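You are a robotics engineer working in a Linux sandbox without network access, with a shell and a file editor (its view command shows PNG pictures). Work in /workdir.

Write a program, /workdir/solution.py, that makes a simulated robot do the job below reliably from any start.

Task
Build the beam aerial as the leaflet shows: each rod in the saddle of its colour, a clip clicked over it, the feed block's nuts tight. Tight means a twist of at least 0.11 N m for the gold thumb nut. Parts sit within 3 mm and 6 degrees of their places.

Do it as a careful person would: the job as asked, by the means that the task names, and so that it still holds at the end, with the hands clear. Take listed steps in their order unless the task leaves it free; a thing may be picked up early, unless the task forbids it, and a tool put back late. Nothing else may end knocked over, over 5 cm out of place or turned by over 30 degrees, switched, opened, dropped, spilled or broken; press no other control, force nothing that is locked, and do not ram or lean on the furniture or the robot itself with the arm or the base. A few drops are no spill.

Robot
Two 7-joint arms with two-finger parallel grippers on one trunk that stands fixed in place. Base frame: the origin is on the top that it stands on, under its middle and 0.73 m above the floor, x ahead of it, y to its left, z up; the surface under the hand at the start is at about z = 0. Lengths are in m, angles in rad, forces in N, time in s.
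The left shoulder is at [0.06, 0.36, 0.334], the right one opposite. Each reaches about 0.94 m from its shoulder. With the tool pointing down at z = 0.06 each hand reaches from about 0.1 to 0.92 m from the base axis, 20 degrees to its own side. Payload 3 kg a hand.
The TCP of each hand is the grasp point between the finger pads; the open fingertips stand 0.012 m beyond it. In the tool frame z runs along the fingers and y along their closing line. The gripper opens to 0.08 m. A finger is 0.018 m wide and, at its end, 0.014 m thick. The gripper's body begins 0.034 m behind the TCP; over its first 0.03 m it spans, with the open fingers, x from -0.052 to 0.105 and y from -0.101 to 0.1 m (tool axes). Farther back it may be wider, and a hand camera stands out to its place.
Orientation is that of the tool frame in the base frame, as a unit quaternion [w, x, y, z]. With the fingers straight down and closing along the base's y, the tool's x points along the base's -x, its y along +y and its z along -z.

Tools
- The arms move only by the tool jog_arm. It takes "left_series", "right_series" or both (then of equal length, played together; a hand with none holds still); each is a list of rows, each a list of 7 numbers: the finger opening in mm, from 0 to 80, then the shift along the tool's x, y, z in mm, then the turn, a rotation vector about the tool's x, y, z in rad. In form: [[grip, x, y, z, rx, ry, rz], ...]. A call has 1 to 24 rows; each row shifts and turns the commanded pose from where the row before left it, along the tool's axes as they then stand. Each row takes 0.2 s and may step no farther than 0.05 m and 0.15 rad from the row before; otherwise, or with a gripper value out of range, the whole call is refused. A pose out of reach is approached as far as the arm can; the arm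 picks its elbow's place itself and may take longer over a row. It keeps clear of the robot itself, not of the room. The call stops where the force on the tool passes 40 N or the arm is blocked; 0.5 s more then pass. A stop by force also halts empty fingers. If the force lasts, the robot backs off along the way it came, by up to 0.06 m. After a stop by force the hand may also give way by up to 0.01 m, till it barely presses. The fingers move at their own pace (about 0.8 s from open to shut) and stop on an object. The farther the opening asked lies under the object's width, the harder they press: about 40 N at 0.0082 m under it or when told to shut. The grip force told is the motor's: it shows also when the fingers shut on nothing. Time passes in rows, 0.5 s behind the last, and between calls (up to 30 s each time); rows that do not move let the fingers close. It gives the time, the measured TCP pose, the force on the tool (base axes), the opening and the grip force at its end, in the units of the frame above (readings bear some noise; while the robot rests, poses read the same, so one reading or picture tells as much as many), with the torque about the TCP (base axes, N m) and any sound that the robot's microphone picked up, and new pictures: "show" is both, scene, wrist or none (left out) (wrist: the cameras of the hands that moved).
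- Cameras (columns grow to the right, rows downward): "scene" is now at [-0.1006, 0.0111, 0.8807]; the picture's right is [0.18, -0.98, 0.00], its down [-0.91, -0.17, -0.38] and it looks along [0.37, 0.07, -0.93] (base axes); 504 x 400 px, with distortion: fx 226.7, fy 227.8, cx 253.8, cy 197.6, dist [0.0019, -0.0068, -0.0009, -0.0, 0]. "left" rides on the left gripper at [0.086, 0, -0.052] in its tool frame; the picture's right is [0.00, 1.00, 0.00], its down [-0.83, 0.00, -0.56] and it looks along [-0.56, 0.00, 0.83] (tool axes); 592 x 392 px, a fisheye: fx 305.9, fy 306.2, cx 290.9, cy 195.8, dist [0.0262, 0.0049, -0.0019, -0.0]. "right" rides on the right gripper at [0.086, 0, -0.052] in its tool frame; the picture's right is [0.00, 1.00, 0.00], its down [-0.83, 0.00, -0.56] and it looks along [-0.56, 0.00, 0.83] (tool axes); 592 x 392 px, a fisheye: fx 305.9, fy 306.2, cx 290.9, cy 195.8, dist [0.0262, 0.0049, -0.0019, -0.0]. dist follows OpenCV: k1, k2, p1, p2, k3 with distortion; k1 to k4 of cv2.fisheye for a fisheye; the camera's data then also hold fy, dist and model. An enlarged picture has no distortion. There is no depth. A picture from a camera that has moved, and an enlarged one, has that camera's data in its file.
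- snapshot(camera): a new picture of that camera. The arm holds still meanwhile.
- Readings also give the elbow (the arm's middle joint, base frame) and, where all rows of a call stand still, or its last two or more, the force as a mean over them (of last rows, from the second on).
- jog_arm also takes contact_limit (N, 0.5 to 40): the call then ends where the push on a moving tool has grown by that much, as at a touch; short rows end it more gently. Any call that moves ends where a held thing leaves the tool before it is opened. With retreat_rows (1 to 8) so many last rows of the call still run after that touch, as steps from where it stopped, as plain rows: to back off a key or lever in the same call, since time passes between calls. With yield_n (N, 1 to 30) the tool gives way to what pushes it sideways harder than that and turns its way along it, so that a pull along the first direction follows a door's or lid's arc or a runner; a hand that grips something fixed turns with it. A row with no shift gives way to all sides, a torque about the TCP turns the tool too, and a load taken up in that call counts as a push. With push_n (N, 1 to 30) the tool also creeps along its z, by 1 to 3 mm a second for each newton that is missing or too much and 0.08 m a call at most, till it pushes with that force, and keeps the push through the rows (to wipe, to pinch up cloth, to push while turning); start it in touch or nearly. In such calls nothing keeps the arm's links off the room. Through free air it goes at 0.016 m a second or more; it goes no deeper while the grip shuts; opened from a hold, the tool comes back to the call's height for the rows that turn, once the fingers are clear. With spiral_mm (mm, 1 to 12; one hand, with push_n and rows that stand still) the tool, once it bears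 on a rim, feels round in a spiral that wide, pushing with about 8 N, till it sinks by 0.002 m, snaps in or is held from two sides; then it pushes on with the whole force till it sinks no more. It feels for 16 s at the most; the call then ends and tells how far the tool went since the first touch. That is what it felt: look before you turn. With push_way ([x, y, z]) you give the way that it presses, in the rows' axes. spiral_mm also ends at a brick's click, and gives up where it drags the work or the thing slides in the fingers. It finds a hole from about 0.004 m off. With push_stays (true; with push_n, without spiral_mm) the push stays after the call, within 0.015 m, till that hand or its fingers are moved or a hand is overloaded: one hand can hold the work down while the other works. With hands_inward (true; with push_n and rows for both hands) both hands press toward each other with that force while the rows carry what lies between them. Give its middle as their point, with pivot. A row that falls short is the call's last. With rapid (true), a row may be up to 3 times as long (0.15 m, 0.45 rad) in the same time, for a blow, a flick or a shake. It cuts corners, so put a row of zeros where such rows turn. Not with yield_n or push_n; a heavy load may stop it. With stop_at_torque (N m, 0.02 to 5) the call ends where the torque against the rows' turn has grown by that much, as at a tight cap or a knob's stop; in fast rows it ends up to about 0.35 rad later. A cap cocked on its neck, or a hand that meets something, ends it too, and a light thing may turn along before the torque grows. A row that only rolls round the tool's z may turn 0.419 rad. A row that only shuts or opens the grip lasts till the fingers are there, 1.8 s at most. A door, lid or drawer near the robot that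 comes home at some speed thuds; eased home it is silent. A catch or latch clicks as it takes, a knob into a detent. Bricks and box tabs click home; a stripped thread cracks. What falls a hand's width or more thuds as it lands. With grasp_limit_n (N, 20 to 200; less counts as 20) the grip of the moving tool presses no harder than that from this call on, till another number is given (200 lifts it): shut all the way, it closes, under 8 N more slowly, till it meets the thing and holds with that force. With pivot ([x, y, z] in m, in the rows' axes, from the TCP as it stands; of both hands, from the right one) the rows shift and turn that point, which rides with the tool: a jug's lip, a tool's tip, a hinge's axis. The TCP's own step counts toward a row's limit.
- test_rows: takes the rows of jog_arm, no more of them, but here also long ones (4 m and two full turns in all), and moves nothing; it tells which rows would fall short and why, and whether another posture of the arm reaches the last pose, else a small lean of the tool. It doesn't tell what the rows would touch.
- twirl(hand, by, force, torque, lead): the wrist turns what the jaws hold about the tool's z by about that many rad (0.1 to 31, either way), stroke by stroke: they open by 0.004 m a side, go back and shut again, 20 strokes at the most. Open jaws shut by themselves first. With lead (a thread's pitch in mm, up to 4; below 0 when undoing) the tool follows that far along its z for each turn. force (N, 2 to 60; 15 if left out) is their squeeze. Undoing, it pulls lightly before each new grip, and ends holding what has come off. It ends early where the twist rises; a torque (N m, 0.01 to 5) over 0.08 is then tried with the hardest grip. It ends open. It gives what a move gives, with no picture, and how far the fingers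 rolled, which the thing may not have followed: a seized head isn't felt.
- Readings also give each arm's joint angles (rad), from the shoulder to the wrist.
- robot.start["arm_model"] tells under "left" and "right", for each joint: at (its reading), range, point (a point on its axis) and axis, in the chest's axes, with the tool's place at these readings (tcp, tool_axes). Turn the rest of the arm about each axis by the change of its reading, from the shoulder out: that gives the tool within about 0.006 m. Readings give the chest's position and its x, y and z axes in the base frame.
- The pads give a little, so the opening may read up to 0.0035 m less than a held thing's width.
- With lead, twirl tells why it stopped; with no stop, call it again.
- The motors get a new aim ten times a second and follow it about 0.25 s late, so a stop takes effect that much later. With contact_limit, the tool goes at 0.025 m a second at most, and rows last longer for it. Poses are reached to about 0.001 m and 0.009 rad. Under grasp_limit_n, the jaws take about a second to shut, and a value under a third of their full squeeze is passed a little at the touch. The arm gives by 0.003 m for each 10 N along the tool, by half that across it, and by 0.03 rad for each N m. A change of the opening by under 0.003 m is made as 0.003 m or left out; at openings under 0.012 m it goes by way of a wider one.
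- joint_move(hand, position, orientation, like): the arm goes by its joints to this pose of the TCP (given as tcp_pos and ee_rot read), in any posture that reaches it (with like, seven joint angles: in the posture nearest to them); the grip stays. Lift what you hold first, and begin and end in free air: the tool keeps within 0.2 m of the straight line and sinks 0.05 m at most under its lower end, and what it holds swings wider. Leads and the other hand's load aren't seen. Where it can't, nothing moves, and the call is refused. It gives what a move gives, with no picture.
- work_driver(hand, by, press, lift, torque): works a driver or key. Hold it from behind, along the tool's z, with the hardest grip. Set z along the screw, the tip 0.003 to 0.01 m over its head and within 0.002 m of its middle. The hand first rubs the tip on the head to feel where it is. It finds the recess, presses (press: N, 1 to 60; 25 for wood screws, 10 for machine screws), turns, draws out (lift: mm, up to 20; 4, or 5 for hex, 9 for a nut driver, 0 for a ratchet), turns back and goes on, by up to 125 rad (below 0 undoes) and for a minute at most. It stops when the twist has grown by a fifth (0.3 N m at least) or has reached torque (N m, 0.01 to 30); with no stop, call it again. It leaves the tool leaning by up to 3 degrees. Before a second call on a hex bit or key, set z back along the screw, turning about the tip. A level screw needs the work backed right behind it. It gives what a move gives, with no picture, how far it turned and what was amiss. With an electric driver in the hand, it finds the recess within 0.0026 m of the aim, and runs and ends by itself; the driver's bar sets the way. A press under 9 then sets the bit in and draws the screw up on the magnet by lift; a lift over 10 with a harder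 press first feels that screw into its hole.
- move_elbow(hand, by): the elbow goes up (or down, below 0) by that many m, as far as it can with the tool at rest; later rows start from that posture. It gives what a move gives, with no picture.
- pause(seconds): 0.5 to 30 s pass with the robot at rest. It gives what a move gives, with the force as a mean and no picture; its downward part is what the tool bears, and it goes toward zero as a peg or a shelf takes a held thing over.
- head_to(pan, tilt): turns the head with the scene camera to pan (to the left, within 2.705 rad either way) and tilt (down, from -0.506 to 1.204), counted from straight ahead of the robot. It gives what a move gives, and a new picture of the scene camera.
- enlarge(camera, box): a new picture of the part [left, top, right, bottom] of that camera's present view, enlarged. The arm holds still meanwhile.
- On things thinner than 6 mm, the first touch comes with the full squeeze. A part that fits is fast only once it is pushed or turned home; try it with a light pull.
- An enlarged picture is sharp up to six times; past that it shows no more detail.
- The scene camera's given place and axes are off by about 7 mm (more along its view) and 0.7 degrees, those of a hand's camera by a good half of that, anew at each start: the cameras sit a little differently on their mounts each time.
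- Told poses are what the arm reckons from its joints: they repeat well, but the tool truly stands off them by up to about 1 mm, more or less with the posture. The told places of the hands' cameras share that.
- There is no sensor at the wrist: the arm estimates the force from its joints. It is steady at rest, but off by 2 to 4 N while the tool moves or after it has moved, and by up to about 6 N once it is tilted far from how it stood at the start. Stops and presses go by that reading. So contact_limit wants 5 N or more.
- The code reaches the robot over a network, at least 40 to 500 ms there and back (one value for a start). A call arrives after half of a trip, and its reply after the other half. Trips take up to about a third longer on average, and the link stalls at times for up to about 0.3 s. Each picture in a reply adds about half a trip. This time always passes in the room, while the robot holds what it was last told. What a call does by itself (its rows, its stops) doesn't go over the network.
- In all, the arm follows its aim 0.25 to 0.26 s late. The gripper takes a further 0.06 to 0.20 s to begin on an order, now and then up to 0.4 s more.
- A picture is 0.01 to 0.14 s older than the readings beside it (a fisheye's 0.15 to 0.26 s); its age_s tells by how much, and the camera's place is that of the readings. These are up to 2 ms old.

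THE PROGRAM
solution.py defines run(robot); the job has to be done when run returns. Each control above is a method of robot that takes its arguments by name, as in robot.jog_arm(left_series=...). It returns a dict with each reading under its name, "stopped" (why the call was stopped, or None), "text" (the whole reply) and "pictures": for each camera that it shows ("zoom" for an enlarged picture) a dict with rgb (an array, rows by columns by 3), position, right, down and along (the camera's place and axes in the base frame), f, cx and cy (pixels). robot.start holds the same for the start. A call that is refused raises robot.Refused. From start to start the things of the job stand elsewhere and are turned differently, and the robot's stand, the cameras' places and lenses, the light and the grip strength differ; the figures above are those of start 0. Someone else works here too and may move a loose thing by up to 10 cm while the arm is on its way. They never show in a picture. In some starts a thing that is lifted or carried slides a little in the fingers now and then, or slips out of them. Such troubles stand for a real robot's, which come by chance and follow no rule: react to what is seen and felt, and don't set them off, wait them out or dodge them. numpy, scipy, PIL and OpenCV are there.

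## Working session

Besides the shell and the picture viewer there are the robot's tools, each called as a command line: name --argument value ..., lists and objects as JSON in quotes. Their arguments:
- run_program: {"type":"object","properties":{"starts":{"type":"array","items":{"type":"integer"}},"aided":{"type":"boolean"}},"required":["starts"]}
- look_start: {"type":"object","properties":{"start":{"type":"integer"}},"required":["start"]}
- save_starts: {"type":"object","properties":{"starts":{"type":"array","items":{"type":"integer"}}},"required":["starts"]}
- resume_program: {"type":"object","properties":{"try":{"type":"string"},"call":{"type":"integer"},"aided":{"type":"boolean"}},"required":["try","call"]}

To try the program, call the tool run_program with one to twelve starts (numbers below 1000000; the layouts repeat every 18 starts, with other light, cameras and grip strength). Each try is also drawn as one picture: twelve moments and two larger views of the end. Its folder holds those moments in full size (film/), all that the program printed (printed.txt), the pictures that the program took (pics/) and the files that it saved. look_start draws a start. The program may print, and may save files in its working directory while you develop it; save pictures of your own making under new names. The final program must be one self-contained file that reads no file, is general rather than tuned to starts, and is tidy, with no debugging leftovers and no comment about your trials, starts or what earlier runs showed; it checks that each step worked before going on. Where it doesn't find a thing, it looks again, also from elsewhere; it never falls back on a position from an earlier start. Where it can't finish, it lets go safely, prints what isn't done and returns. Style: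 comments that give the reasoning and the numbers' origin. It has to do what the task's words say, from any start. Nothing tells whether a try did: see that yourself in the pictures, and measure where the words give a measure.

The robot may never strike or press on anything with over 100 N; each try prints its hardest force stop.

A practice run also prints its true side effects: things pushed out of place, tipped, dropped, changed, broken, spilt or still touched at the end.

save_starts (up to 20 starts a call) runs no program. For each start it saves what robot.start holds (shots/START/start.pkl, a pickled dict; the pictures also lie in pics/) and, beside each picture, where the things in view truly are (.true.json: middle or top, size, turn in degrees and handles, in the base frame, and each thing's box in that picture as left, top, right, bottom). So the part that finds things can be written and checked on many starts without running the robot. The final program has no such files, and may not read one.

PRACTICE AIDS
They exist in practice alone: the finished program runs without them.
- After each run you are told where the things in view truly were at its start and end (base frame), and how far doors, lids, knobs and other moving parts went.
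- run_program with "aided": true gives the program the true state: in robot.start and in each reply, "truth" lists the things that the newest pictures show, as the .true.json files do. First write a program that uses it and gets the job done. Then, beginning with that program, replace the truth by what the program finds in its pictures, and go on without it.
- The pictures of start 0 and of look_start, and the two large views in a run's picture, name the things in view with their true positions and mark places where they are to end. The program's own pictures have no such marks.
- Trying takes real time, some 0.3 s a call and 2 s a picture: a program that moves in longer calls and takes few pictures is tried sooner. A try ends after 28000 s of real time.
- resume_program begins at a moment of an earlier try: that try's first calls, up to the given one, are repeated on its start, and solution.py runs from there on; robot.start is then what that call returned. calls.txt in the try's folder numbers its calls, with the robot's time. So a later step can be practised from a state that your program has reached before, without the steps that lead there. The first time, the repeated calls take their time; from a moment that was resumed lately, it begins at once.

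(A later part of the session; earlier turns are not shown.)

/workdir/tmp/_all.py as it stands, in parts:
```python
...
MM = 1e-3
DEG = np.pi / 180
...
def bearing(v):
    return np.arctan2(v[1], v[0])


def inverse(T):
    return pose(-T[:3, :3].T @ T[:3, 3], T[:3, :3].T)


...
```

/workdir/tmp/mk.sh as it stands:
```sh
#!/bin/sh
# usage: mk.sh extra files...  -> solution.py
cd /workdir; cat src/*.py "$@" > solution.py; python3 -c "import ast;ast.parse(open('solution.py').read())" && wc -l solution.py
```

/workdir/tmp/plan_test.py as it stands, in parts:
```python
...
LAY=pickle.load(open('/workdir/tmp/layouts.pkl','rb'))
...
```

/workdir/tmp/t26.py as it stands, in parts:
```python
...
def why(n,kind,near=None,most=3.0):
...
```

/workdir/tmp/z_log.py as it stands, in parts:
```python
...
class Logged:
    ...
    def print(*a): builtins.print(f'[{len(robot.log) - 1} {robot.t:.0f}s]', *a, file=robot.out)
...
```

```bash
cd /workdir; cat src/k_sight.py
```

```text
# ----------------------------------------------------------------------------------------
# Looking: the boom and the leaflet first, then the cameras' errors, then the parts.
# ----------------------------------------------------------------------------------------

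SADDLES = [solid for solid in SHAPES["boom"] if solid.stuff in COLOURS and solid.reach > 0.02]
BOOM_ROOM = box((-258, 232), 30, (30, WALL), "pale")
MOSAIC_ZOOM = 4  # gives about a pixel to the mm on the bench
# Big and gaudy parts are looked for first, so that a rod's tip isn't taken for a nut, nor its
# shaft for a clip. Each has the stuff and the size of the blob that gives it away.
MARKS = {"block": ("black", 0.03), **{colour: (colour, 0.016) for colour in COLOURS},
         "nut": ("gold", 0.016), "clip": ("pale", 0.024)}
# A find's worth is its score times the share of its outline that a fit bears out. That is 0.5
# to 0.8 for a part in plain view, about 0.25 in glaring sun, and under 0.3 for a stray blob.
SURE, DOUBTFUL = 0.33, 0.17


def lying(kind):
    """The ways a part can lie on the bench, the likeliest first, each at all its yaws."""
    if kind == "clip":  # on its side, its legs, its back or one leg
        ways = [((90, 0), 360, 15), ((0, 0), 180, 15), ((180, 0), 180, 15), ((0, 90), 360, 15)]
    elif kind == "nut":
        ways = [((0, 0), 1, 1), ((180, 0), 1, 1), ((90, 0), 360, 20)]
    else:
        ways = [((0, 0), 180, 4)]
    return [[resting(kind, turn(z=yaw * DEG) @ turn(x * DEG, y * DEG)) for yaw in range(0, span, step)]
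            for (x, y), span, step in ways]


LYING = {kind: lying(kind) for kind in MARKS}


def level_spread(length, angle):
    return [length, length, 0, 0, 0, angle]


def tinted(survey, kind, T):
    """How far, from 0 to 1, the colours bear out a find by edges. The sun leaves a part its
    colour only on the sides, a tenth of what is seen; in shade a clip's back can look black."""
    stuff = SHAPES[kind][0].stuff
    solids = [solid for solid in SHAPES[kind] if solid.stuff == stuff]
    own, *others = survey.shares(solids, T, [stuff, *COLOURS])
    if stuff in ("pale", "black"):
        return ramp(own, 0.1, 0.25)
    return ramp(own, 0.02, 0.12) * (own > 0.8 * max(others))


def identify(survey, kind, centre, slack, favoured=None):
    """The worth and the pose of the best find of that kind near the centre, by its colours or,
    if these leave doubt, by its edges. Of two ways of lying that look alike, the favoured
    pose's wins, or else the likeliest."""
    solids, best = SHAPES[kind], (0.0, None)
    up = (LYING[kind][0][0] if favoured is None else favoured)[2, :3]
    for way in (survey.match, survey.trace):
        matches = [way(solids, poses, centre * [1, 1, 0], slack) for poses in LYING[kind]]
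        for score, T in matches:
            if score < max(0.28, 0.72 * max(score for score, _ in matches)):
                continue
            angle = {"clip": 14, "nut": 14 * (abs(T[2, 2]) < 0.5)}.get(kind, 4) * DEG
            for size in (1, 0.4):
                T, share = fit(survey.view, solids, T, level_spread(3.5 * MM * size, angle * size),
                               blockers=survey.blockers)
            if way == survey.trace:  # Edges are thin, so it is the fitted pose's score that counts.
                score = way(solids, [T], np.zeros(3), MM)[0] * tinted(survey, kind, T)
            alike = np.abs(T[2, :2] ** 2 - up[:2] ** 2).max() < 0.5 or kind == "nut"
            worth = score * share * (1.0 if alike and abs(T[2, 2] - up[2]) < 0.5 else 0.92)
            best = max(best, (worth, T), key=lambda found: found[0])
        if best[0] > 0.55:
            break
    return best


def place_boom(view, table, guess, blockers):
    """The boom's pose in the view of a camera that may be 30 mm off, and the share found."""
    turns = [turn(z=bearing(guess[:3, 0]) + a * DEG) for a in (-2, -1, 0, 1, 2)]
    T = Survey(view, table).match(SADDLES, turns, guess[:3, 3] * [1, 1, 0], 0.032, 2 * MM)[1]
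    for length, angle in ((10 * MM, 1.5 * DEG), (2 * MM, 0.7 * DEG)):
        T, share = fit(view, SHAPES["boom"], T, [length] * 3 + [angle] * 3, blockers=blockers)
    return T, share


def distance_to(cells):
    return 0.01 * cv2.distanceTransform((~cells).astype(np.uint8), cv2.DIST_L2, 3)


class Bench:
    """A map of the bench in cells of 10 mm, with the boom in its middle."""

    def __init__(self, room):
        self.room = room
        steps = np.arange(-100, 100) * 0.01
        self.cells = carry(room.boom, np.stack(np.meshgrid(steps, steps, [0]), -1)[:, :, 0])
        self.bare, self.taken, self.top = np.zeros((3, *self.cells.shape[:2]), bool)
        self.free = None  # how far round each cell a part can be set down

    def index(self, points):
        local = carry(inverse(self.room.boom), points)
        return tuple(np.rint(local[..., k] / 0.01 + 100).astype(int).clip(0, 199) for k in (1, 0))

    def shown(self, survey):
        """The cells that are near enough, and seen steeply enough, to find a part on them."""
        sight = self.cells - survey.view.eye
        return ((survey.view.f[0] / norm(sight) > 650) & (unit(sight)[..., 2] < -0.45)
                & (survey.at("seen", self.cells) > 0.99))

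    def note_top(self, survey):
        """The top is the rectangle round the broad bare stretches that hang together at the boom.
        The bench's pale rim, widened to a cell, parts it from brown things beyond."""
        maps, view = survey.maps, survey.view
        size = int(0.006 * view.f[0] / view.eye[2]) * 2 + 1
        maps["bare"] = cv2.erode(np.maximum(maps["table"], 1 - maps["seen"]), np.ones((size, size)))
        self.bare |= (self.shown(survey) & (survey.at("bare", self.cells) > 0.5)
                      & (self.room.wall_gap(self.cells) > 0))
        labels = cv2.connectedComponents((distance_to(~self.bare) > 0.025).astype(np.uint8))[1]
        rows, columns = np.nonzero(np.isin(labels, labels[70:130, 70:130]) & (labels > 0))
        self.top[rows.min() - 2:rows.max() + 3, columns.min() - 2:columns.max() + 3] = True

    def note_clutter(self, survey):
        """Takes in a survey from which all known things are hidden. Strange things are those that
        are left, if they are bigger than a part that is still to be found."""
        room = self.room
        plain = survey.at("table", self.cells) + survey.at("pale", self.cells)
        self.taken |= self.shown(survey) & (plain < 0.3)
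        strange = self.taken & ~self.bare & (distance_to(~self.top) > 0.015)
        known = cKDTree(np.vstack([carry(T, SKINS[kind])[:, :2] for kind, T in room.things()]))
        strange[strange] = known.query(self.cells[strange][:, :2])[0] > 0.03
        _, labels, stats, _ = cv2.connectedComponentsWithStats(strange.astype(np.uint8))
        strange &= stats[labels, cv2.CC_STAT_AREA] > 20
        room.clutter = np.vstack([self.cells[strange] + z * UP for z in (0.01, 0.03, 0.05, 0.07)])
        # Holes of up to 50 mm are where known parts lay. Keep well off edges and strange things.
        level = distance_to(distance_to(self.bare) > 0.026) > 0.026
        self.free = np.minimum(distance_to(~level), distance_to(strange | ~self.top) - 0.07)

    def spots(self):
        return self.cells[::3, ::3][self.free[::3, ::3] > 0.045]

    def bears(self, points):
        return self.free[self.index(points)].min() > 0.015


class Sight:
    def __init__(self, robot, room, arms):
        self.robot, self.room, self.arms = robot, room, arms
        self.scene, self.fix = robot.start["pictures"]["scene"], None
        self.table = table_colour(self.scene["rgb"])
        self.bench = None
        self.phantoms = []  # kinds and places of finds that a close look didn't bear out

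    def turn_head(self, pan, tilt):
        self.scene = self.robot.head_to(pan=pan, tilt=tilt)["pictures"]["scene"]
        self.table = table_colour(self.scene["rgb"])

    def survey(self, view, arm=None, without=None):
        """The survey of the head's view or the arm's, less the robot and all known things."""
        survey = Survey(view, arm.table if arm else self.table)
        links = [[column[:5 if each is arm else 7] for column in each.chain.links(each.joints)]
                 for each in self.arms]
        survey.hide([], 0, [np.concatenate(column) for column in zip(*links)])
        survey.hide([], 14 * MM, self.room.trunk)
        survey.hide(self.room.solids(without), 2.5 * MM)
        survey.hide(arm.solids() if arm else [], 1 * MM)
        return survey

    def find_fixtures(self):
        """Finds the boom and the leaflet in the head's picture, turning the head if need be. That
        is good to 20 mm before the camera is calibrated, which is enough to move the arms."""
        room = self.room
        for head in (None, (0, 1.2), (0.5, 1.0), (-0.5, 1.0)):
            if head:
                self.turn_head(*head)
            survey = Survey(View(self.scene, self.fix), self.table)
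            score, boom = find_boom(survey)
            if score < 0.3:  # A stray blob of one colour gives a sixth.
                continue
            room.boom = boom if self.fix is None else room.boom
            turns = [turn(z=bearing(boom[:3, 0]) + a * DEG) for a in range(-12, 13, 3)]
            T = boom @ shift(y=0.2)  # It stands somewhere behind the boom and faces it.
            for slack in (0.24, 0.03):
                score, T = survey.match(SHAPES["leaflet"], turns, T[:3, 3], slack, 6 * MM)
            if score > 0.35:
                room.leaflet = fit(survey.view, SHAPES["leaflet"], T, level_spread(0.015, 3 * DEG))[0]
                return
        raise Setback("the boom and the leaflet aren't to be seen")

    def calibrate_hand(self, arm):
        """Looks at the boom from four sides, two heights and both ends; that tells the camera's
        error on its mount from the boom's pose."""
        room, stands = self.room, []
        parked = arm.other.chain.links(arm.other.park)
        for side in range(4):
            choices = []
            for x in (-0.14, -0.05, 0.04, 0.12):
                T = downward(carry(room.boom, (x, 0, 0.13 + 0.07 * (side % 2))),
                             bearing(room.boom[:3, 0]) + side * np.pi / 2)
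                found = room.gap(carry(T, hand_points(0.08)), parked).min() > 0.02 and arm.posture(T, spare=0.2)
                if found:
                    choices.append((found[0] + (2 if side < 2 else -2) * x, found[1]))
            stands += sorted(choices, key=lambda pair: pair[0])[:1]
        seen = []
        for _, joints in sorted(stands, key=lambda pair: -pair[1][6]):
            try:
                arm.travel(joints)
            except Setback:
                continue
            along = (arm.tcp - room.boom)[:3, 3] @ room.boom[:3, 0]
            view = arm.look(carry(room.boom, [(along + x, 0, 0.05) for x in (-0.11, 0.11)]))
            arm.table = table_colour(view.rgb)
            T, share = place_boom(view, arm.table, room.boom, arm.solids())
            if share > 0.4:
                seen.append((view, T, arm.solids()))
        if len(seen) < 2:
            raise Setback(f"the {arm.hand} hand's camera doesn't see the boom")
        arm.fix, arm.boom = calibrate(*zip(*seen))

    def mosaic(self):
        """The head's view of the bench within the arms' reach, put together from enlarged tiles."""
        view = View(self.scene, self.fix)
        ground = np.array([(x, y, z) for x in np.arange(-0.06, 0.9, 0.02)
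                           for y in np.arange(-0.74, 0.75, 0.02) for z in (0, 0.04)])
        ground = ground[(self.room.wall_gap(ground) > 0) & (norm(ground) < 0.9)]
        pixels = view.project(ground).clip(0, view.size - 1)
        low, high = pixels.min(0), pixels.max(0)
        focal = MOSAIC_ZOOM * view.f[0]
        centre, size = MOSAIC_ZOOM * (view.centre - low), (MOSAIC_ZOOM * (high - low)).astype(int)
        lens = {name: self.scene[name] for name in ("position", "right", "down", "along")}
        lens.update(f=focal, cx=centre[0], cy=centre[1], rgb=np.zeros((size[1], size[0], 3), np.uint8))
        flat = (np.stack(np.meshgrid(*map(np.arange, size)), -1) - centre) / focal
        points = carry(view.told, np.dstack([flat, np.ones(size[::-1])]))
        counts = np.ceil(size / view.size[0]).astype(int)
        for index in itertools.product(*map(range, counts)):
            first, last = size * index // counts, size * np.add(index, 1) // counts
            # Tiles overlap a little, since the enlarged picture is free of the lens's distortion.
            frame = np.r_[low + first / MOSAIC_ZOOM - 4, low + last / MOSAIC_ZOOM + 4]
            frame = frame.clip(0, np.tile(view.size, 2)).astype(int).tolist()
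            tile = View(self.robot.enlarge(camera="scene", box=frame)["pictures"]["zoom"])
            part = np.s_[first[1]:last[1], first[0]:last[0]]
            lens["rgb"][part] = cv2.remap(tile.rgb, tile.project(points[part]).astype(np.float32), None,
                                          cv2.INTER_CUBIC, borderMode=cv2.BORDER_REPLICATE)
        return View(lens, self.fix)

    def overview(self):
        """Parks the arms and looks for the missing parts from the head. The first time, the
        boom, whose pose the hands have measured, calibrates the head's camera."""
        for arm in self.arms:
            arm.retire()
        self.turn_head(0, 1.2)
        view = self.mosaic()
        if self.bench is None:
            T, share = place_boom(view, self.table, self.room.boom, [])
            self.fix = calibrate([view], [T], [[]], self.room.boom)[0] if share > 0.4 else np.eye(4)
            view = View(view.picture, self.fix)
            self.bench = Bench(self.room)
        self.find_fixtures()
        return self.gather(self.survey(view))

    def missing(self, kind):
        return sum(seat.kind == kind for seat in SEATS) - sum(part.kind == kind for part in self.room.parts)

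    def within_reach(self, points):
        """The robot stands at the bench's front edge, and an arm reaches 0.94 m."""
        room = self.room
        reach = np.min([norm(points - arm.chain.shoulder) for arm in self.arms], 0)
        return ((points[..., 0] > -0.03) & (reach < 0.94) & (room.wall_gap(points) > 0)
                & (capsule_gap(points, *room.trunk) > -0.01))

    def close_up(self, arm, kind, T, without=None):
        """The survey of an enlarged picture of a part at T, by the arm's camera or the head's."""
        corners = carry(T, CORNERS[kind])
        points = np.vstack([corners + 0.018 * way for way in np.r_[np.eye(3)[:2], -np.eye(3)[:2]]])
        view = arm.look(points) if arm else enlarged(
            self.robot, "scene", View(self.scene, self.fix), points, self.fix)
        return self.survey(view, arm, without)

    def take_finds(self, survey, arm, kind, places, slack):
        """Notes the missing parts of a kind that lie at the places. A doubtful find gets a
        second look, enlarged, which is sharper and is exposed for that spot."""
        finds = [identify(survey, kind, place, slack) for place in places]
        done, looks = [part.pose for part in self.room.loose(kind)], 0
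        for worth, T in sorted(finds, key=lambda found: -found[0]):
            if worth < DOUBTFUL or not self.missing(kind):
                break
            if any(norm((other - T)[:3, 3]) < 0.016 for other in done):
                continue
            done.append(T)
            need = SURE + 0.12 * sum(other == kind and norm(at - T[:3, 3]) < 0.012
                                     for other, at in self.phantoms)
            if worth < need + 0.05 and looks < 3:
                looks += 1
                print("doubt", kind, round(worth, 2), T[:3, 3])
                worth, T = identify(self.close_up(arm, kind, T), kind, T[:3, 3], 0.008)
            if worth > need:
                print("found", kind, round(worth, 2), T[:3, 3], T[2, :3].round())
                self.room.parts.append(Part(kind, T))
                survey.hide([(SHAPES[kind], T)], 2.5 * MM)

    def gather(self, survey, arm=None):
        """Notes the missing parts that the survey shows: by their colours, and failing that, by
        knots of edges. Gives the cells that it shows clearly."""
        bench = self.bench
        bench.note_top(survey)

        def on_bench(places):
            return list(places[self.within_reach(places) & bench.top[bench.index(places)]])

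        for kind, (stuff, size) in MARKS.items():
            if not self.missing(kind):
                continue
            blobs = on_bench(survey.blobs(stuff, 0.01, size))
            if kind in COLOURS:  # A blob may be a rod's tip, with the hub hidden.
                blobs += [(a + b) / 2 for a, b in itertools.combinations(blobs[:6], 2)
                          if abs(norm(a - b) - (ROD_LENGTH[kind] - 14) * MM) < 0.01]
            self.take_finds(survey, arm, kind, blobs[:24], 0.4 * size)
        for kind in filter(self.missing, MARKS):
            self.take_finds(survey, arm, kind, on_bench(survey.knots(0.008))[:24], 0.02)
        bench.note_clutter(survey)
        return distance_to(~bench.shown(survey)) > 0.02

    def all_found(self):
        return not any(self.missing(kind) for kind in MARKS)

    def best_stand(self, odds):
        """The arm, and its posture, whose camera has most of the odds in view; and those cells."""
        room, some = self.room, odds > 0.02 * odds.max()
        some[1::2] = some[:, 1::2] = False
        cells, stands = self.bench.cells[some] + 0.008 * UP, []
        walls = [([BOOM_ROOM], room.boom), (SHAPES["leaflet"], room.leaflet)]
        spots = self.bench.cells[30:135:10, 30:175:10][self.bench.top[30:135:10, 30:175:10]]
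        for spot, yaw in itertools.product(spots[spots[:, 0] > 0.08], range(0, 360, 45)):
            T = downward(spot + 0.19 * UP, yaw * DEG)
            view = self.arms[0].camera_at(T)
            near = np.nonzero((norm(cells - view.eye) < 0.4) & view.shows(view.project(cells), 25))[0]
            rays = view.eye + np.linspace(0.3, 0.95, 5)[:, None, None] * (cells[near] - view.eye)
            near = near[~hidden(view.eye, cells[near], walls) & (capsule_gap(rays, *room.trunk).min(0) > 0)]
            stands.append((odds[some][near].sum(), T, cells[near]))
        choices = []
        for gain, T, cells in sorted(stands, key=lambda stand: -stand[0]):
            if not gain or (choices and gain < 0.7 * max(choice[0] for choice in choices)):
                break
            for arm in self.arms:
                parked = arm.other.chain.links(arm.other.park)
                found = room.gap(carry(T, hand_points(0.08)), parked).min() > 0.02 and arm.posture(T, spare=0.15)
                if found and found[0] < 1.5:
                    choices.append((gain * (0.75 if arm.stands_at(arm.park) else 1), arm, found[1], cells))
        return max(choices, key=lambda choice: choice[0])[1:] if choices else None

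    def comb(self, odds, views, found):
        """Looks with the hands' cameras where the odds of a find are best, till found()."""
        odds = odds * self.within_reach(self.bench.cells)
        odds *= LEAFLET_ROOM.gap(carry(inverse(self.room.leaflet), self.bench.cells + MM * UP)) > 0
        for _ in range(views):
            stand = None if found() else self.best_stand(odds)
            if stand is None:
                return
            arm, joints, cells = stand
            odds[cKDTree(cells).query(self.bench.cells, distance_upper_bound=0.03)[0] < 1] *= 0.3
            try:
                arm.travel(joints)
            except Setback:
                continue
            odds[self.gather(self.survey(arm.look(), arm), arm)] *= 0.05

    def search(self, found, near=None):
        """Looks for missing parts till found(): first near a place, if one is given; then from the
        head; then with the hands, above all where the head doesn't see."""
        for arm in self.arms:
            if not found() and not arm.stands_at(arm.park) and self.bench:
                arm.rise()
                self.gather(self.survey(arm.look(), arm), arm)
        if near is not None:
            self.comb(np.exp(-0.5 * (norm((self.bench.cells - near)[..., :2]) / 0.08) ** 2), 2, found)
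        if not found():
            seen = self.overview()
            odds = np.exp(-0.5 * (norm(self.bench.cells - self.room.boom[:3, 3]) / 0.25) ** 2)
            self.comb(odds * np.where(seen, 0.03, 1), 14, found)

    def examine(self, arm, part):
        """Measures a loose part from close by. One that isn't there is struck off the list."""
        survey = self.close_up(arm, part.kind, part.pose, part)
        if resting(part.kind, part.pose)[2, 3] < part.pose[2, 3] - 0.02:  # It lies on the aerial.
            T, worth = fit(survey.view, SHAPES[part.kind], part.pose, [4 * MM] * 3 + [8 * DEG] * 3, blockers=survey.blockers)
            worth *= 0.6
        else:
            worth, T = identify(survey, part.kind, part.pose[:3, 3], 0.014, part.pose)
        print("examine", part.kind, arm.hand, round(worth, 2), T is not None and ((T - part.pose)[:3, 3] / MM, T[2, :3]))
        if worth > 0.8 * SURE:
            part.pose = T
            return
        self.room.parts.remove(part)
        self.phantoms.append((part.kind, part.pose[:3, 3]))
        raise Setback(f"the {part.kind} part isn't where it was seen")
```

```bash
cd /workdir; cat src/m_job.py
```

```text
# ----------------------------------------------------------------------------------------
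# The job.
# ----------------------------------------------------------------------------------------

TOUCH = 6  # N; the force reading wanders by up to 4 N while the tool moves
# How high a part is held over its seat for a look: 8 mm or more over the studs or walls.
LOOK_LIFT = {"block": 0.034, "nut": 0.022, "clip": 0.024, **dict.fromkeys(COLOURS, 0.02)}
# How far over its seat a part comes to rest by itself: a nut on the thread, a clip on its catches.
FIRST_TOUCH = {"block": 0.0, "nut": 5.3 * MM, "clip": 1 * MM, **dict.fromkeys(COLOURS, 0.0)}
PITCH = 0.8  # mm; the studs are M5
TWIST = 0.16  # N m; the 0.11 asked for, and a margin for the wrist's estimate


def pose_error(kind, A, B):
    """The distance and angle between two poses of a part; a nut's turn doesn't count."""
    distance, angle = apart(A, B)
    return distance, np.arccos(min(1.0, A[:3, 2] @ B[:3, 2])) if kind == "nut" else angle


class Job:
    def __init__(self, robot):
        self.robot = robot
        chest = pose(robot.start["chest position"], np.array(robot.start["chest axes"]).T)
        self.room = Room({hand: Chain(robot.start["arm_model"][hand], chest) for hand in HANDS})
        self.arms = [Arm(robot, hand, self.room) for hand in HANDS]
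        self.arms[0].other, self.arms[1].other = self.arms[::-1]
        self.sight = Sight(robot, self.room, self.arms)
        self.failures = []  # the arm and the tool's pose, wherever one didn't get through
        self.last_place = None  # where a part that goes missing was last
        self.known = 0  # how many parts were known after the latest search

    def prepare(self):
        """Gets the arms out of the way, calibrates the cameras and finds the parts."""
        self.sight.find_fixtures()
        for arm in self.arms:
            arm.choose_park()
        self.park()
        self.sight.turn_head(0, 1.2)
        self.sight.find_fixtures()
        for arm in self.arms:
            self.sight.calibrate_hand(arm)
        mean = (self.arms[0].boom + self.arms[1].boom) / 2
        self.room.boom = pose(mean[:3, 3] * [1, 1, 0], bearing(mean[:3, 0]) * UP)
        self.sight.search(self.sight.all_found)
        self.known = len(self.room.parts)

    def park(self):
        """The arm that is farther out to its side goes first, to make way for the other."""
        for arm in sorted(self.arms, key=lambda arm: -arm.tcp[1, 3] * arm.chain.shoulder[1]):
            arm.retire()

    # Choosing the next move.

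    def barred(self, arm, T):
        gaps = [apart(T, tried) for other, tried in self.failures if other is arm]
        return sum(distance < 0.012 and angle < 10 * DEG for distance, angle in gaps) >= 2

    def planner(self, part, seat=None):
        seat = seat or next(seat for seat in SEATS if seat.kind == part.kind and not self.room.built(seat))
        return Planner(self.room, self.arms, self.sight.bench, self.barred, part, seat)

    def move_towards(self, seat, parts):
        """The move that gets one of the parts farthest on its way to the seat."""
        goal = self.room.boom @ seat.pose
        parts = sorted(parts, key=lambda part: (-round(part.pose[2, 2]), norm((part.pose - goal)[:3, 3])))
        planners = [self.planner(part, seat) for part in parts]
        ways = Planner.fitting_move, Planner.tipping_move, Planner.clearing_move
        return next(filter(None, (way(planner) for way, planner in itertools.product(ways, planners))), None)

    def forget(self, near=None):
        """Strikes loose parts off the list so that they are looked for anew: all, or those within
        the hand's reach of one."""
        for part in self.room.loose():
            if near is None or norm((part.pose - near.pose)[:3, 3]) < 0.1:
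                self.room.parts.remove(part)

    def find_lost(self):
        """Looks for parts that have gone missing at once, since they may lie in a hand's way."""
        if len(self.room.parts) < self.known:
            self.sight.search(lambda: len(self.room.parts) >= self.known, self.last_place)
        self.known = len(self.room.parts)

    def move_aside(self, part):
        """Moves a part to open bench, upright if that can be done in the same go. Tells whether
        there was a way to."""
        def plan():
            planner = self.planner(part)
            return planner.tipping_move() or planner.clearing_move()

        move = plan()
        if move:
            self.carry_out(move, plan, None)
        return bool(move)

    def clear_the_way(self, seat):
        """Moves out one part that the growing aerial would shut in. Tells whether there was one."""
        for part in self.room.loose():
            if part.kind != seat.kind and part.tries < 2:
                part.tries += 1
                if self.planner(part).gets_shut_in() and self.move_aside(part):
                    return True
                part.tries = 2
        return False

    def advance(self, seat):
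        """Makes one move for the seat's sake."""
        room = self.room
        if not room.loose(seat.kind):
            self.sight.search(lambda: room.loose(seat.kind))
        if not room.loose(seat.kind):
            self.forget()  # It may have been taken for another part.
            raise Setback("the part isn't to be found", 4)
        move = self.move_towards(seat, room.loose(seat.kind))
        if move:
            return self.carry_out(move, lambda: self.move_towards(seat, [move.part]), seat)
        wanted = cKDTree(np.vstack([carry(part.pose, SKINS[part.kind]) for part in room.loose(seat.kind)]))
        others = [(wanted.query(carry(part.pose, SKINS[part.kind]))[0].min(), part)
                  for part in room.loose() if part.kind != seat.kind]
        for distance, part in sorted(others, key=lambda pair: pair[0]):
            if distance < 0.12 and self.move_aside(part):
                return
        self.failures.clear()
        for part in room.loose(seat.kind):
            self.last_place = part.pose[:3, 3]
            self.forget(near=part)
        raise Setback("neither hand can get at the part", 3)

    # Carrying a move out.

    def carry_out(self, move, replan, seat):
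        """Looks at the part from above it, plans anew from that, and moves it."""
        part = move.part
        self.last_place = part.pose[:3, 3]
        for looks in range(4):
            arm = move.arm
            print("MOVE", part.kind, arm.hand, "seat" if move.seated is not None else move.rest[:3, 3], round(move.cost, 2), part.pose[:3, 3], move.grasp.tool[:3, 2])
            try:
                if looks and arm.is_near(move.way_in[-1]) and np.abs(arm.joints - move.joints).max() < 0.6:
                    break
                arm.travel(move.joints)
            except Setback:
                self.failures += [(arm, move.grasp.tool)] * 2
                raise
            if looks < 3:
                self.sight.examine(arm, part)
                move = replan()
                if not move:
                    raise Setback("seen from close by, the part lies too awkwardly")
        self.pick(move)
        over_origin = arm.joints
        try:
            arm.travel(move.next_joints)
            if move.seated is None:
                self.set_down(arm, move.way_down, move.way_off, move.rest, move.grasp.opening)
            else:
                self.build_in(arm, seat, move.seated)
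        except Setback:
            self.last_place = arm.tcp[:3, 3]
            if arm.load:
                self.failures.append((arm, move.way_down[0] if move.seated is None else
                                      self.room.boom @ move.seated @ inverse(move.grasp.grip)))
                arm.travel(over_origin)
                self.set_down(arm, move.way_out, move.way_in, move.grasp.gripped, move.grasp.opening)
            raise

    def descend(self, arm, way, beyond=0.0):
        """Goes down a way: briskly while the hand is 12 mm clear of everything, and then
        feeling for a touch. Gives the distance by which it fell short."""
        way = [arm.aim, *way[::-1]]
        steps = [T for A, B in zip(way, way[1:]) for T in between(A, B, 0.012, 0.1)]
        cloud = self.room.cloud(arm.load)

        def clear(T):
            points = carry(T, arm.outline())
            return points[:, 2].min() > 0.014 and cloud.query(points)[0].min() > 0.012 and hand_gap(
                T, max(arm.width, arm.opening), cloud.data[cloud.query_ball_point(T[:3, 3], 0.17)]) > 0.012

        brisk = len(list(itertools.takewhile(clear, steps[:-1])))
        if brisk:
            arm.go(*steps[:brisk - 1][1::2], steps[brisk - 1])
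        if arm.arrived:
            arm.go(*steps[brisk:-1], shift(z=-beyond) @ steps[-1], step=0.012, contact_limit=TOUCH + 2 * (not beyond))
        return norm((arm.tcp - steps[-1])[:3, 3])

    def withdraw(self, arm, way):
        """Goes up a way from wherever the tool is on it."""
        arm.go(*[T for T in way[1:-1] if T[2, 3] > arm.tcp[2, 3]], way[-1], step=0.02)

    def pick(self, move):
        arm, part, grasp = move.arm, move.part, move.grasp
        arm.jaws(grasp.opening)
        if self.descend(arm, move.way_in) > 3 * MM:
            self.failures.append((arm, grasp.tool))
            self.withdraw(arm, move.way_in)
            self.forget(near=part)
            raise Setback("the hand didn't get down to the part")
        arm.jaws(0)
        # The pads give by up to 3.5 mm. Any hold will do just to move the part.
        exact = move.seated is not None or grasp.down is not grasp.tool
        print("grasp", part.kind, arm.width, grasp.width, (arm.tcp - grasp.tool)[:3, 3] / MM)
        if arm.width < 2 * MM or (exact and not -3.5 * MM < arm.width - grasp.width < 1.5 * MM):
            self.failures.append((arm, grasp.tool))
            arm.jaws(min(0.08, max(grasp.opening, arm.width + 4 * MM)))
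            self.withdraw(arm, move.way_in)
            raise Setback("the jaws didn't shut on the part as they should")
        arm.load, part.held, arm.grip = part, True, inverse(arm.tcp) @ grasp.gripped
        arm.grip[1, 3] = grasp.grip[1, 3]  # The jaws centre the part.
        low, out, high = move.way_out
        if np.abs(out - low).max() > 1e-6:
            arm.go(low, out, step=0.01, contact_limit=TOUCH + 4)
            if not arm.arrived:
                self.failures += [(arm, grasp.tool)] * 2
                self.release(arm, arm.tcp @ arm.grip, grasp.opening)
                arm.rise()
                raise Setback("the part caught on something")
        arm.go(high, step=0.02)

    def release(self, arm, T, opening):
        part, arm.load = arm.load, None
        part.held, part.pose = False, T
        arm.jaws(opening)
        return part

    def set_down(self, arm, way_down, way_off, rest, opening):
        """Lets go only once the bench is felt: 3 mm beyond it, the arm presses with 10 N."""
        self.descend(arm, way_down, 3 * MM)
        if arm.arrived:
            arm.go(shift(z=-5 * MM) @ arm.aim, step=3 * MM, contact_limit=TOUCH)
        print("set down", (arm.tcp - way_down[0])[:3, 3] / MM)
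        if arm.arrived:
            raise Setback("there is no bench under the part")
        self.release(arm, rest, opening).tries = 2
        self.withdraw(arm, way_off)

    # Building a part in.

    def look_at_seat(self, arm, seat, *poses):
        """An enlarged picture of the seat and of its part at these poses, and the boom's pose
        in it. Errors of the camera and the arm then cancel between the boom and the part."""
        corners = CORNERS[seat.kind].clip(-0.045, 0.045)
        deck = carry(arm.boom @ seat.pose, [(x, y, -0.012) for x in (-0.03, 0.03) for y in (-0.02, 0.02)])
        view = arm.look(np.vstack([deck] + [carry(T, 1.15 * corners) for T in poses]))
        blockers = self.room.solids()[:-2] + arm.solids() + [(SHAPES[seat.kind], poses[0])]
        T, share = fit(view, SHAPES["boom"], arm.boom, [2.5 * MM, 2.5 * MM, 0.8 * MM, 0, 0, 0.5 * DEG],
                       blockers=blockers)
        print("  boom", round(share, 2), ((T - arm.boom) @ seat.pose)[:3, 3] / MM, rotvec(inverse(arm.boom) @ T)[2] / DEG)
        return view, T if share > 0.35 else arm.boom

    def measure_grip(self, arm, view, planned):
        """Finds the held part in the picture. It may have slid or turned between the pads."""
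        kind, axes, blockers = arm.load.kind, arm.tcp[:3, :3], arm.solids()
        near = [2.5 * MM, 1.5 * MM, 1.5 * MM, 1 * DEG, 3 * DEG, 1 * DEG * (kind != "nut")]
        T, share = fit(view, SHAPES[kind], arm.tcp @ arm.grip, near, axes, blockers)
        slid = arm.tcp @ arm.grip
        for spread in ([10 * MM, 1.5 * MM, 8 * MM, 0, 20 * DEG, 0], near):
            slid, slid_share = fit(view, SHAPES[kind], slid, spread, axes, blockers)
        print("  grip", round(share, 2), (inverse(arm.tcp) @ T - arm.grip)[:3, 3] / MM, rotvec(inverse(arm.tcp) @ T @ inverse(arm.grip)) / DEG, "| slid", round(slid_share, 2), (inverse(arm.tcp) @ slid - arm.grip)[:3, 3] / MM, rotvec(inverse(arm.tcp) @ slid @ inverse(arm.grip)) / DEG)
        if slid_share > share + 0.05:
            T, share = slid, slid_share
        arm.grip = inverse(arm.tcp) @ T
        if share < 0.45 or arm.grip[:3, 2] @ planned[:3, 2] < np.cos(14 * DEG):
            raise Setback("the part sits badly in the fingers")

    def in_place(self, arm, view, part, boom):
        """Checks in the picture that a built part sits well within the 3 mm and 6 degrees that are
        allowed. If it doesn't, it counts as loose again, or as missing."""
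        kind, should = part.kind, boom @ inverse(self.room.boom) @ part.pose
        blockers = self.room.solids(part) + arm.solids()
        blockers += [(SHAPES[arm.load.kind], arm.tcp @ arm.grip)] if arm.load else []
        fits = [fit(view, SHAPES[kind], should, np.array([MM] * 3 + [2 * DEG, 2 * DEG, 2 * DEG * (kind != "nut")]) * size,
                    blockers=blockers) for size in (1.5, 7)]
        T, share = fits[fits[1][1] > fits[0][1] + 0.08]
        distance, angle = pose_error(kind, T, should)
        print("  in place", kind, [round(f[1], 2) for f in fits], (inverse(should) @ T)[:3, 3] / MM, round(angle / DEG, 1))
        if share > 0.4 and distance < 2.3 * MM and angle < 4.5 * DEG:
            return
        seat, part.seat, part.pose = part.seat, None, T
        if share <= 0.4:
            self.room.parts.remove(part)
        raise Setback(f"the {seat.name} isn't in its place")

    def align(self, arm, seat, seated):
        """Holds the part over its seat and corrects that by sight. Gives the tool's pose with the
        part home."""
        goal, planned = arm.boom @ seated @ inverse(arm.grip), arm.grip
        for _ in range(4):
            arm.go(shift(z=LOOK_LIFT[seat.kind]) @ goal, step=0.012, contact_limit=TOUCH + 2)
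            view, boom = self.look_at_seat(arm, seat, arm.tcp @ arm.grip)
            self.measure_grip(arm, view, planned)
            if seat.kind == "clip":
                self.in_place(arm, view, self.room.built(seat.needs), boom)
            before, goal = goal, boom @ seated @ inverse(arm.grip)
            distance, angle = apart(before, goal)
            if distance < 2.5 * MM and angle < 2.5 * DEG:
                return goal
        raise Setback("the part doesn't keep still in the fingers")

    def lower_into_seat(self, arm, seat, seated):
        """Lowers the part till it bears on its seat; if it lands on a rim, feels round for the way in."""
        for attempt in range(2):
            goal = self.align(arm, seat, seated)
            # The tool stands a little off its aim, and keeps doing so on the way down.
            aim = pose((arm.aim - arm.tcp)[:3, 3]) @ goal
            touch = FIRST_TOUCH[seat.kind]
            arm.go(shift(z=LOOK_LIFT[seat.kind] - 2 * MM) @ aim, shift(z=touch - 4 * MM) @ aim,
                   step=3 * MM, contact_limit=TOUCH)
            height = (arm.tcp - goal)[2, 3] - touch
            print("  lowered", seat.kind, round(height / MM, 1), (arm.tcp - goal)[:2, 3] / MM)
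            if height > 2 * MM and attempt:
                height = (arm.press(10, spiral_mm=3) - goal)[2, 3] - touch
                print("  spiral", round(height / MM, 1))
            if height < 2 * MM:
                return goal
            arm.go(shift(z=LOOK_LIFT[seat.kind] - height - touch) @ arm.aim, step=0.01)
        raise Setback("the part doesn't go into its seat")

    def click(self, arm):
        """Push fits take up to 30 N. This one may have snapped at the first touch already."""
        for force in (22, 30):
            arm.press(force)
            if "snap" in arm.sounds.split("pop")[-1]:
                return
        raise Setback("the clip doesn't click")

    def tighten(self, arm):
        """The thread is 5.3 mm long, which is 42 rad. Tells whether the twist was reached."""
        for _ in range(5):
            reply = arm.note(self.robot.twirl(hand=arm.hand, by=15, force=25, torque=TWIST, lead=PITCH))
            arm.aim = arm.tcp
            if "torque asked for" in reply["text"]:
                return True
        return False

    def build_in(self, arm, seat, seated):
        opening, fast, arm.sounds = arm.width + PLAY, True, ""
        self.lower_into_seat(arm, seat, seated)
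        if seat.kind == "clip":
            self.click(arm)
        if seat.kind == "nut":
            part, arm.load = arm.load, None
            fast = self.tighten(arm)
            arm.load = part
        part = self.release(arm, self.room.boom @ seated, opening)
        part.seat = seat
        arm.go(shift(z=0.045) @ arm.aim, step=0.015)
        view, boom = self.look_at_seat(arm, seat, arm.boom @ seated)
        self.in_place(arm, view, part, boom)
        if not fast:
            part.seat = None
            raise Setback("the nut doesn't get tight")
        print("BUILT", seat.name)

    def let_go(self, arm):
        """As a last resort, sets down what the hand holds on whatever is under it."""
        arm.go(shift(z=-arm.tcp[2, 3]) @ arm.aim, step=0.012, contact_limit=TOUCH)
        self.last_place = arm.tcp[:3, 3]
        self.room.parts.remove(self.release(arm, arm.tcp @ arm.grip, min(0.08, arm.width + PLAY)))
        arm.rise()

    def build(self):
        """Works through the leaflet in its order, and goes back to a step that has come undone."""
        trouble = dict.fromkeys(SEATS, 0.0)
        while seat := next((seat for seat in SEATS if not self.room.built(seat)), None):
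            if trouble[seat] > 14:
                raise Setback(f"the {seat.name} can't be built in")
            trouble[seat] += 0.25  # so that no step can go on for ever
            try:
                self.find_lost()
                if not self.clear_the_way(seat):
                    self.advance(seat)
            except Setback as setback:
                print(f"{seat.name}: {setback.args[0]}")
                trouble[seat] += setback.weight
                for arm in self.arms:
                    if arm.load:
                        self.let_go(arm)


def run(robot):
    job = Job(robot)
    for stage in (lambda: (job.prepare(), job.build()), job.park):
        try:
            stage()
        except Setback as setback:
            print(f"Stopped: {setback.args[0]}")
    undone = [seat.name for seat in SEATS if not job.room.built(seat)]
    print("Not done: " + ", ".join(undone) if undone else "The aerial is built.")
```

```bash
cd /workdir; cat tmp/t26.py; cat tmp/plan_test.py; cat tmp/f.sh; cat tmp/o.sh; cat tmp/ed.py; cat tmp/pics.py
```

```text
from plan_test import *
def why(n,kind,near=None,most=3.0):
    job=FakeJob(n); part=min(job.room.loose(kind),key=lambda p:0 if near is None else norm(p.pose[:2,3]-near)); pl=job.planner(part); P=part.pose
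    print(n,kind,P[:3,3],'axis',P[:2,1],'others',[(p.kind,round(norm((p.pose-P)[:3,3]),2)) for p in job.room.loose() if 0<norm((p.pose-P)[:3,3])<0.15])
    import collections; C=collections.Counter(); best={}
    for g in itertools.takewhile(lambda g:g.cost<most,moving_grasps(kind,P)):
        way=pl.approach(g.tool,g.opening,P,pl.now,3*MM)
        if way is None: C['approach']+=1; continue
        for a in job.arms:
            other=a.other.chain.links(a.other.park)
            if job.room.gap(np.vstack([carry(T,hand_points(g.opening)) for T in way]),other).min()<0: C[a.hand+' hand gap']+=1; continue
            ch=a.chain; ch.high[3]+=0.1; q=ch.postures(g.tool,np.arange(ch.low[6],ch.high[6],4*DEG)); q=q[ch.spare(q)>0.12] if len(q) else q; q=q[ch.strain(q)<5] if len(q) else q; ch.high[3]-=0.1
            if not len(q): C[a.hand+' no ik']+=1; continue
            f,s_,r=ch.links(q); w=capsule_gap((f[:,4]+s_[:,4])/2,other[0][1:2],other[1][1:2],0); lg=a.link_gap(q,a.other.park); j4=q[:,3]
            ok=(lg>0)&(j4<2.8)
            if ok.any(): C[a.hand+(' ok' if pl.takes(g,P,[a],3*MM) else ' ok but way')]+=1
            else:
                C[a.hand+' limit']+=1; m=np.minimum(lg,(2.8-j4)/3); k=m.argmax()
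                if m[k]>best.get(a.hand,(-9,))[0]: best[a.hand]=(round(m[k],3),'w',round(w[k],3),'lg',round(lg[k],3),'j4',round(j4[k],2),'cost',round(g.cost,1))
    print(dict(C),best)
if __name__=='__main__':
    why(1,'purple'); why(11,'blue')
import sys; sys.path.insert(0,'/workdir/tmp')
from dev import *
load(globals())
LAY=pickle.load(open('/workdir/tmp/layouts.pkl','rb'))
if not any(k=='yellow' for k,T in LAY[11]['parts']): LAY[11]['parts'].append(('yellow',pose((0.156,-0.564,0.007),(0,0,1.0))))
if sum(k=='nut' for k,T in LAY[12]['parts'])<2: LAY[12]['parts'].append(('nut',pose((0.147,0,0.007))))
class Fake:
    class Refused(Exception): pass
    def __init__(s,n): s.start=pickle.load(open(f'/workdir/shots/{n}/start.pkl','rb'))
class FakeBench:
    def __init__(s,room): s.room=room
    def ok(s,P,r):
        room=s.room; loc=carry(inverse(room.boom),P); yc=(inverse(room.boom)@room.leaflet)[0,3]
        return (room.wall_gap(P)>r)&(room.wall_gap(P)<0.83-r)&(np.abs(loc[:,0]-yc)<0.55)&(capsule_gap(P,*room.trunk)>r)&(LEAFLET_ROOM.gap(carry(inverse(room.leaflet),P))>r)&(P[:,0]>0)
    def spots(s):
        g=np.array([(x,y,0) for x in np.arange(0,0.8,0.03) for y in np.arange(-0.75,0.75,0.03)]); return g[s.ok(g,0.06)]
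    def bears(s,P): return s.ok(P,0.03).all()
class FakeJob(Job):
    def __init__(s,n,parts=None):
        super().__init__(Fake(n)); L=LAY[n]; room=s.room
        room.boom=L['boom']; room.leaflet=L['leaflet']@shift(y=-0.095); room.parts=[Part(k,resting(k,T)) for k,T in parts or L['parts']]
        for a in s.arms: a.choose_park()
        for a in s.arms: a.joints=a.park; a.tcp=a.chain.forward(a.park)[0]
        s.sight.bench=FakeBench(room); s.out=[]; s.stats=dict(moves=0,vias=0,fail=0,travel=0)
        s.sight.search=lambda *a: None
    def forget(s,near=None): raise RuntimeError('stuck')
    def trav(s,a,q):
        for arm,goal in((a.other,a.other.park),(a,q)):
            if np.abs(arm.joints-goal).max()>0.01:
                r=next(filter(None,(arm.route(goal,k) for k in range(3))),None)
                if not r: s.out.append('NOROUTE'); r=[goal]; s.stats['fail']+=1
                s.stats['vias']+=len(r)-1
                for v in r: s.stats['travel']+=1.1+1.5*np.abs(v-arm.joints).max(); arm.joints=v
                arm.tcp=arm.chain.forward(arm.joints)[0]
    def carry_out(s,m,replan,seat):
        a,part=m.arm,m.part; a.opening=m.grasp.opening; s.trav(a,m.joints)
        q=a.traced(a.joints,m.way_in[-1],m.way_in[::-1][1:]+m.way_out,0.0)
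        if q is None: s.out.append('TRACE'); s.stats['fail']+=1
        else: a.joints=q
        a.load,a.grip,a.width=part,m.grasp.grip,m.grasp.width; s.trav(a,m.next_joints); a.load=None
        t=m.grasp.tool; lean=np.arcsin(t[2,0])/DEG; roll=np.arcsin(t[2,1])/DEG; slide=norm((m.way_out[1]-m.way_out[0])[:3,3])/MM; skew=apart(part.pose,m.grasp.gripped)[1]/DEG
        tip=m.seated is None and m.rest[2,2]>part.pose[2,2]+.5
        s.out.append(f"{part.kind[:3]}{a.hand[0].upper()}{'+' if m.seated is not None else '^' if tip else '>'}{m.cost:.1f}"+(f'/l{lean:.0f}' if abs(lean)>1 and not tip else '')+(f'/r{roll:.0f}' if abs(roll)>1 else '')+(f'/k{skew:.0f}' if skew>1 else '')+(f'/s{slide:.0f}' if slide>1 else ''))
        if m.seated is not None: part.seat=seat; part.pose=s.room.boom@m.seated
        else: part.pose=m.rest; part.tries=2
        s.stats['moves']+=1
def play(n,parts=None):
    job=FakeJob(n,parts); t=time.time()
    try: job.build()
    except (Setback,RuntimeError) as e:
        seat=next(x for x in SEATS if not job.room.built(x)); job.out.append(f'FAIL {seat.name} {[p.pose[:2,3].round(3) for p in job.room.loose(seat.kind)]}')
    job.stats['cpu']=time.time()-t
    print(n,{k:round(v) for k,v in job.stats.items()},' '.join(o for o in job.out if not ('+' in o or '^' in o) or '/' in o or (o[4] in '+^' and float(o[5:])>1.8)),flush=True); return job
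if __name__=='__main__':
    for n in map(int,sys.argv[1:]): play(n)
#!/bin/sh
# only troubles
/workdir/tmp/o.sh "$@" | grep -v " MOVE \|examine\|grasp\|set down\| boom \| grip \|lowered\|in place\|found\|twirl\|heard: snap" | awk '/BUILT/{sub(/^.*BUILT /,""); b=b $0 "; "; next} {if(b){print "  BUILT " b; b=""} print} END{if(b) print "  BUILT " b}' | cut -c1-170
#!/bin/sh
# usage: o.sh RUN [from to]  compact view of out.txt
grep -v "changed by as much\|snapshot taken\|[a-z] stops so far: [0-9]*, the hardest at [0-9]* N$" /workdir/runs/$1/out.txt | awk -v a=${2:-0} -v b=${3:-99999} '{k=substr($1,2)+0; if (k>=a && k<=b) print}' | awk '/REFUSED joint_move/{n++; next} {if(n){print "      (" n " refusals)"; n=0} print}' | sed 's/array//g; s/  */ /g; s/\([0-9]\.[0-9][0-9][0-9]\)[0-9]*/\1/g; s/the commanded pose.*//' | cut -c1-190
def edit(p,*pairs):
    p='/workdir/src/'+p if '/' not in p else p
    s=open(p).read()
    for a,b in pairs:
        assert s.count(a)==1,(p,a,s.count(a))
        s=s.replace(a,b)
    open(p,'w').write(s)
def span(p,first,last,text):
    """Replaces from first up to (not including) last."""
    p='/workdir/src/'+p; s=open(p).read(); assert s.count(first)==1,(first,s.count(first))
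    a=s.index(first); b=len(s) if last is None else s.index(last,a+1)
    open(p,'w').write(s[:a]+text+s[b:])
import sys; sys.path.insert(0,'/workdir/tmp')
from dev import *
# usage: pics.py out.png RUN:k RUN:k ...   pictures of these log entries
ims=[]; R={}
for a in sys.argv[2:]:
    run,k=a.split(':'); k=int(k)
    r=R.setdefault(run,None) or Replay(run); R[run]=r
    for c,p in r.reply(k)['pictures'].items():
        im=p['rgb'][...,::-1].copy(); s=480/im.shape[0]; im=cv2.resize(im,None,fx=s,fy=s,interpolation=cv2.INTER_AREA)
        cv2.putText(im,a[-12:],(5,20),0,0.6,(0,255,255),2); ims.append(im)
W=1450; rows=[[]]
for im in ims:
    if sum(i.shape[1] for i in rows[-1])+im.shape[1]>W: rows.append([])
    rows[-1].append(im)
cv2.imwrite(sys.argv[1],np.vstack([np.hstack(r+[np.zeros((480,W-sum(i.shape[1] for i in r),3),np.uint8)]) for r in rows]))
```

```bash
cd /workdir; export OMP_NUM_THREADS=1 OPENBLAS_NUM_THREADS=1; tmp/mk.sh tmp/z_log.py; cd tmp; timeout 500 python3 -c "
from t26 import *
print(LAY[17]['boom'][:3,3], LAY[17]['boom'][:2,0])
for k,T in LAY[17]['parts']:
    L=inverse(LAY[17]['boom'])@T; print(k,(L[:3,3]/MM).round(),round(bearing(L[:3,1])/DEG))
why(17,'red',most=9)
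"
```

```text
2393 solution.py
[ 0.3771 -0.0913  0.    ] [-0.0014 -1.    ]
red [-47.  42.   7.] -173
orange [123.  81.   7.] -38
yellow [ 421. -119.    7.] 125
green [-345.  172.    7.] 17
blue [294. 125.   7.] 167
purple [-343. -188.    7.] -70
block [-42. 148.   7.] -180
clip [118. -92.   8.] -145
clip [306. -68.   8.] -22
clip [ 147. -186.    8.] 16
clip [-28. -99.   8.] 101
clip [ 310. -149.    8.] -174
clip [ -5. -53.   8.] -110
nut [280.  70.   6.] -146
nut [343. 202.   6.] 9
17 red [ 0.419  -0.044   0.0069] axis [-0.1219  0.9925] others [('block', np.float64(0.11)), ('clip', np.float64(0.14)), ('clip', np.float64(0.1))]
{'approach': 2028} {}
```

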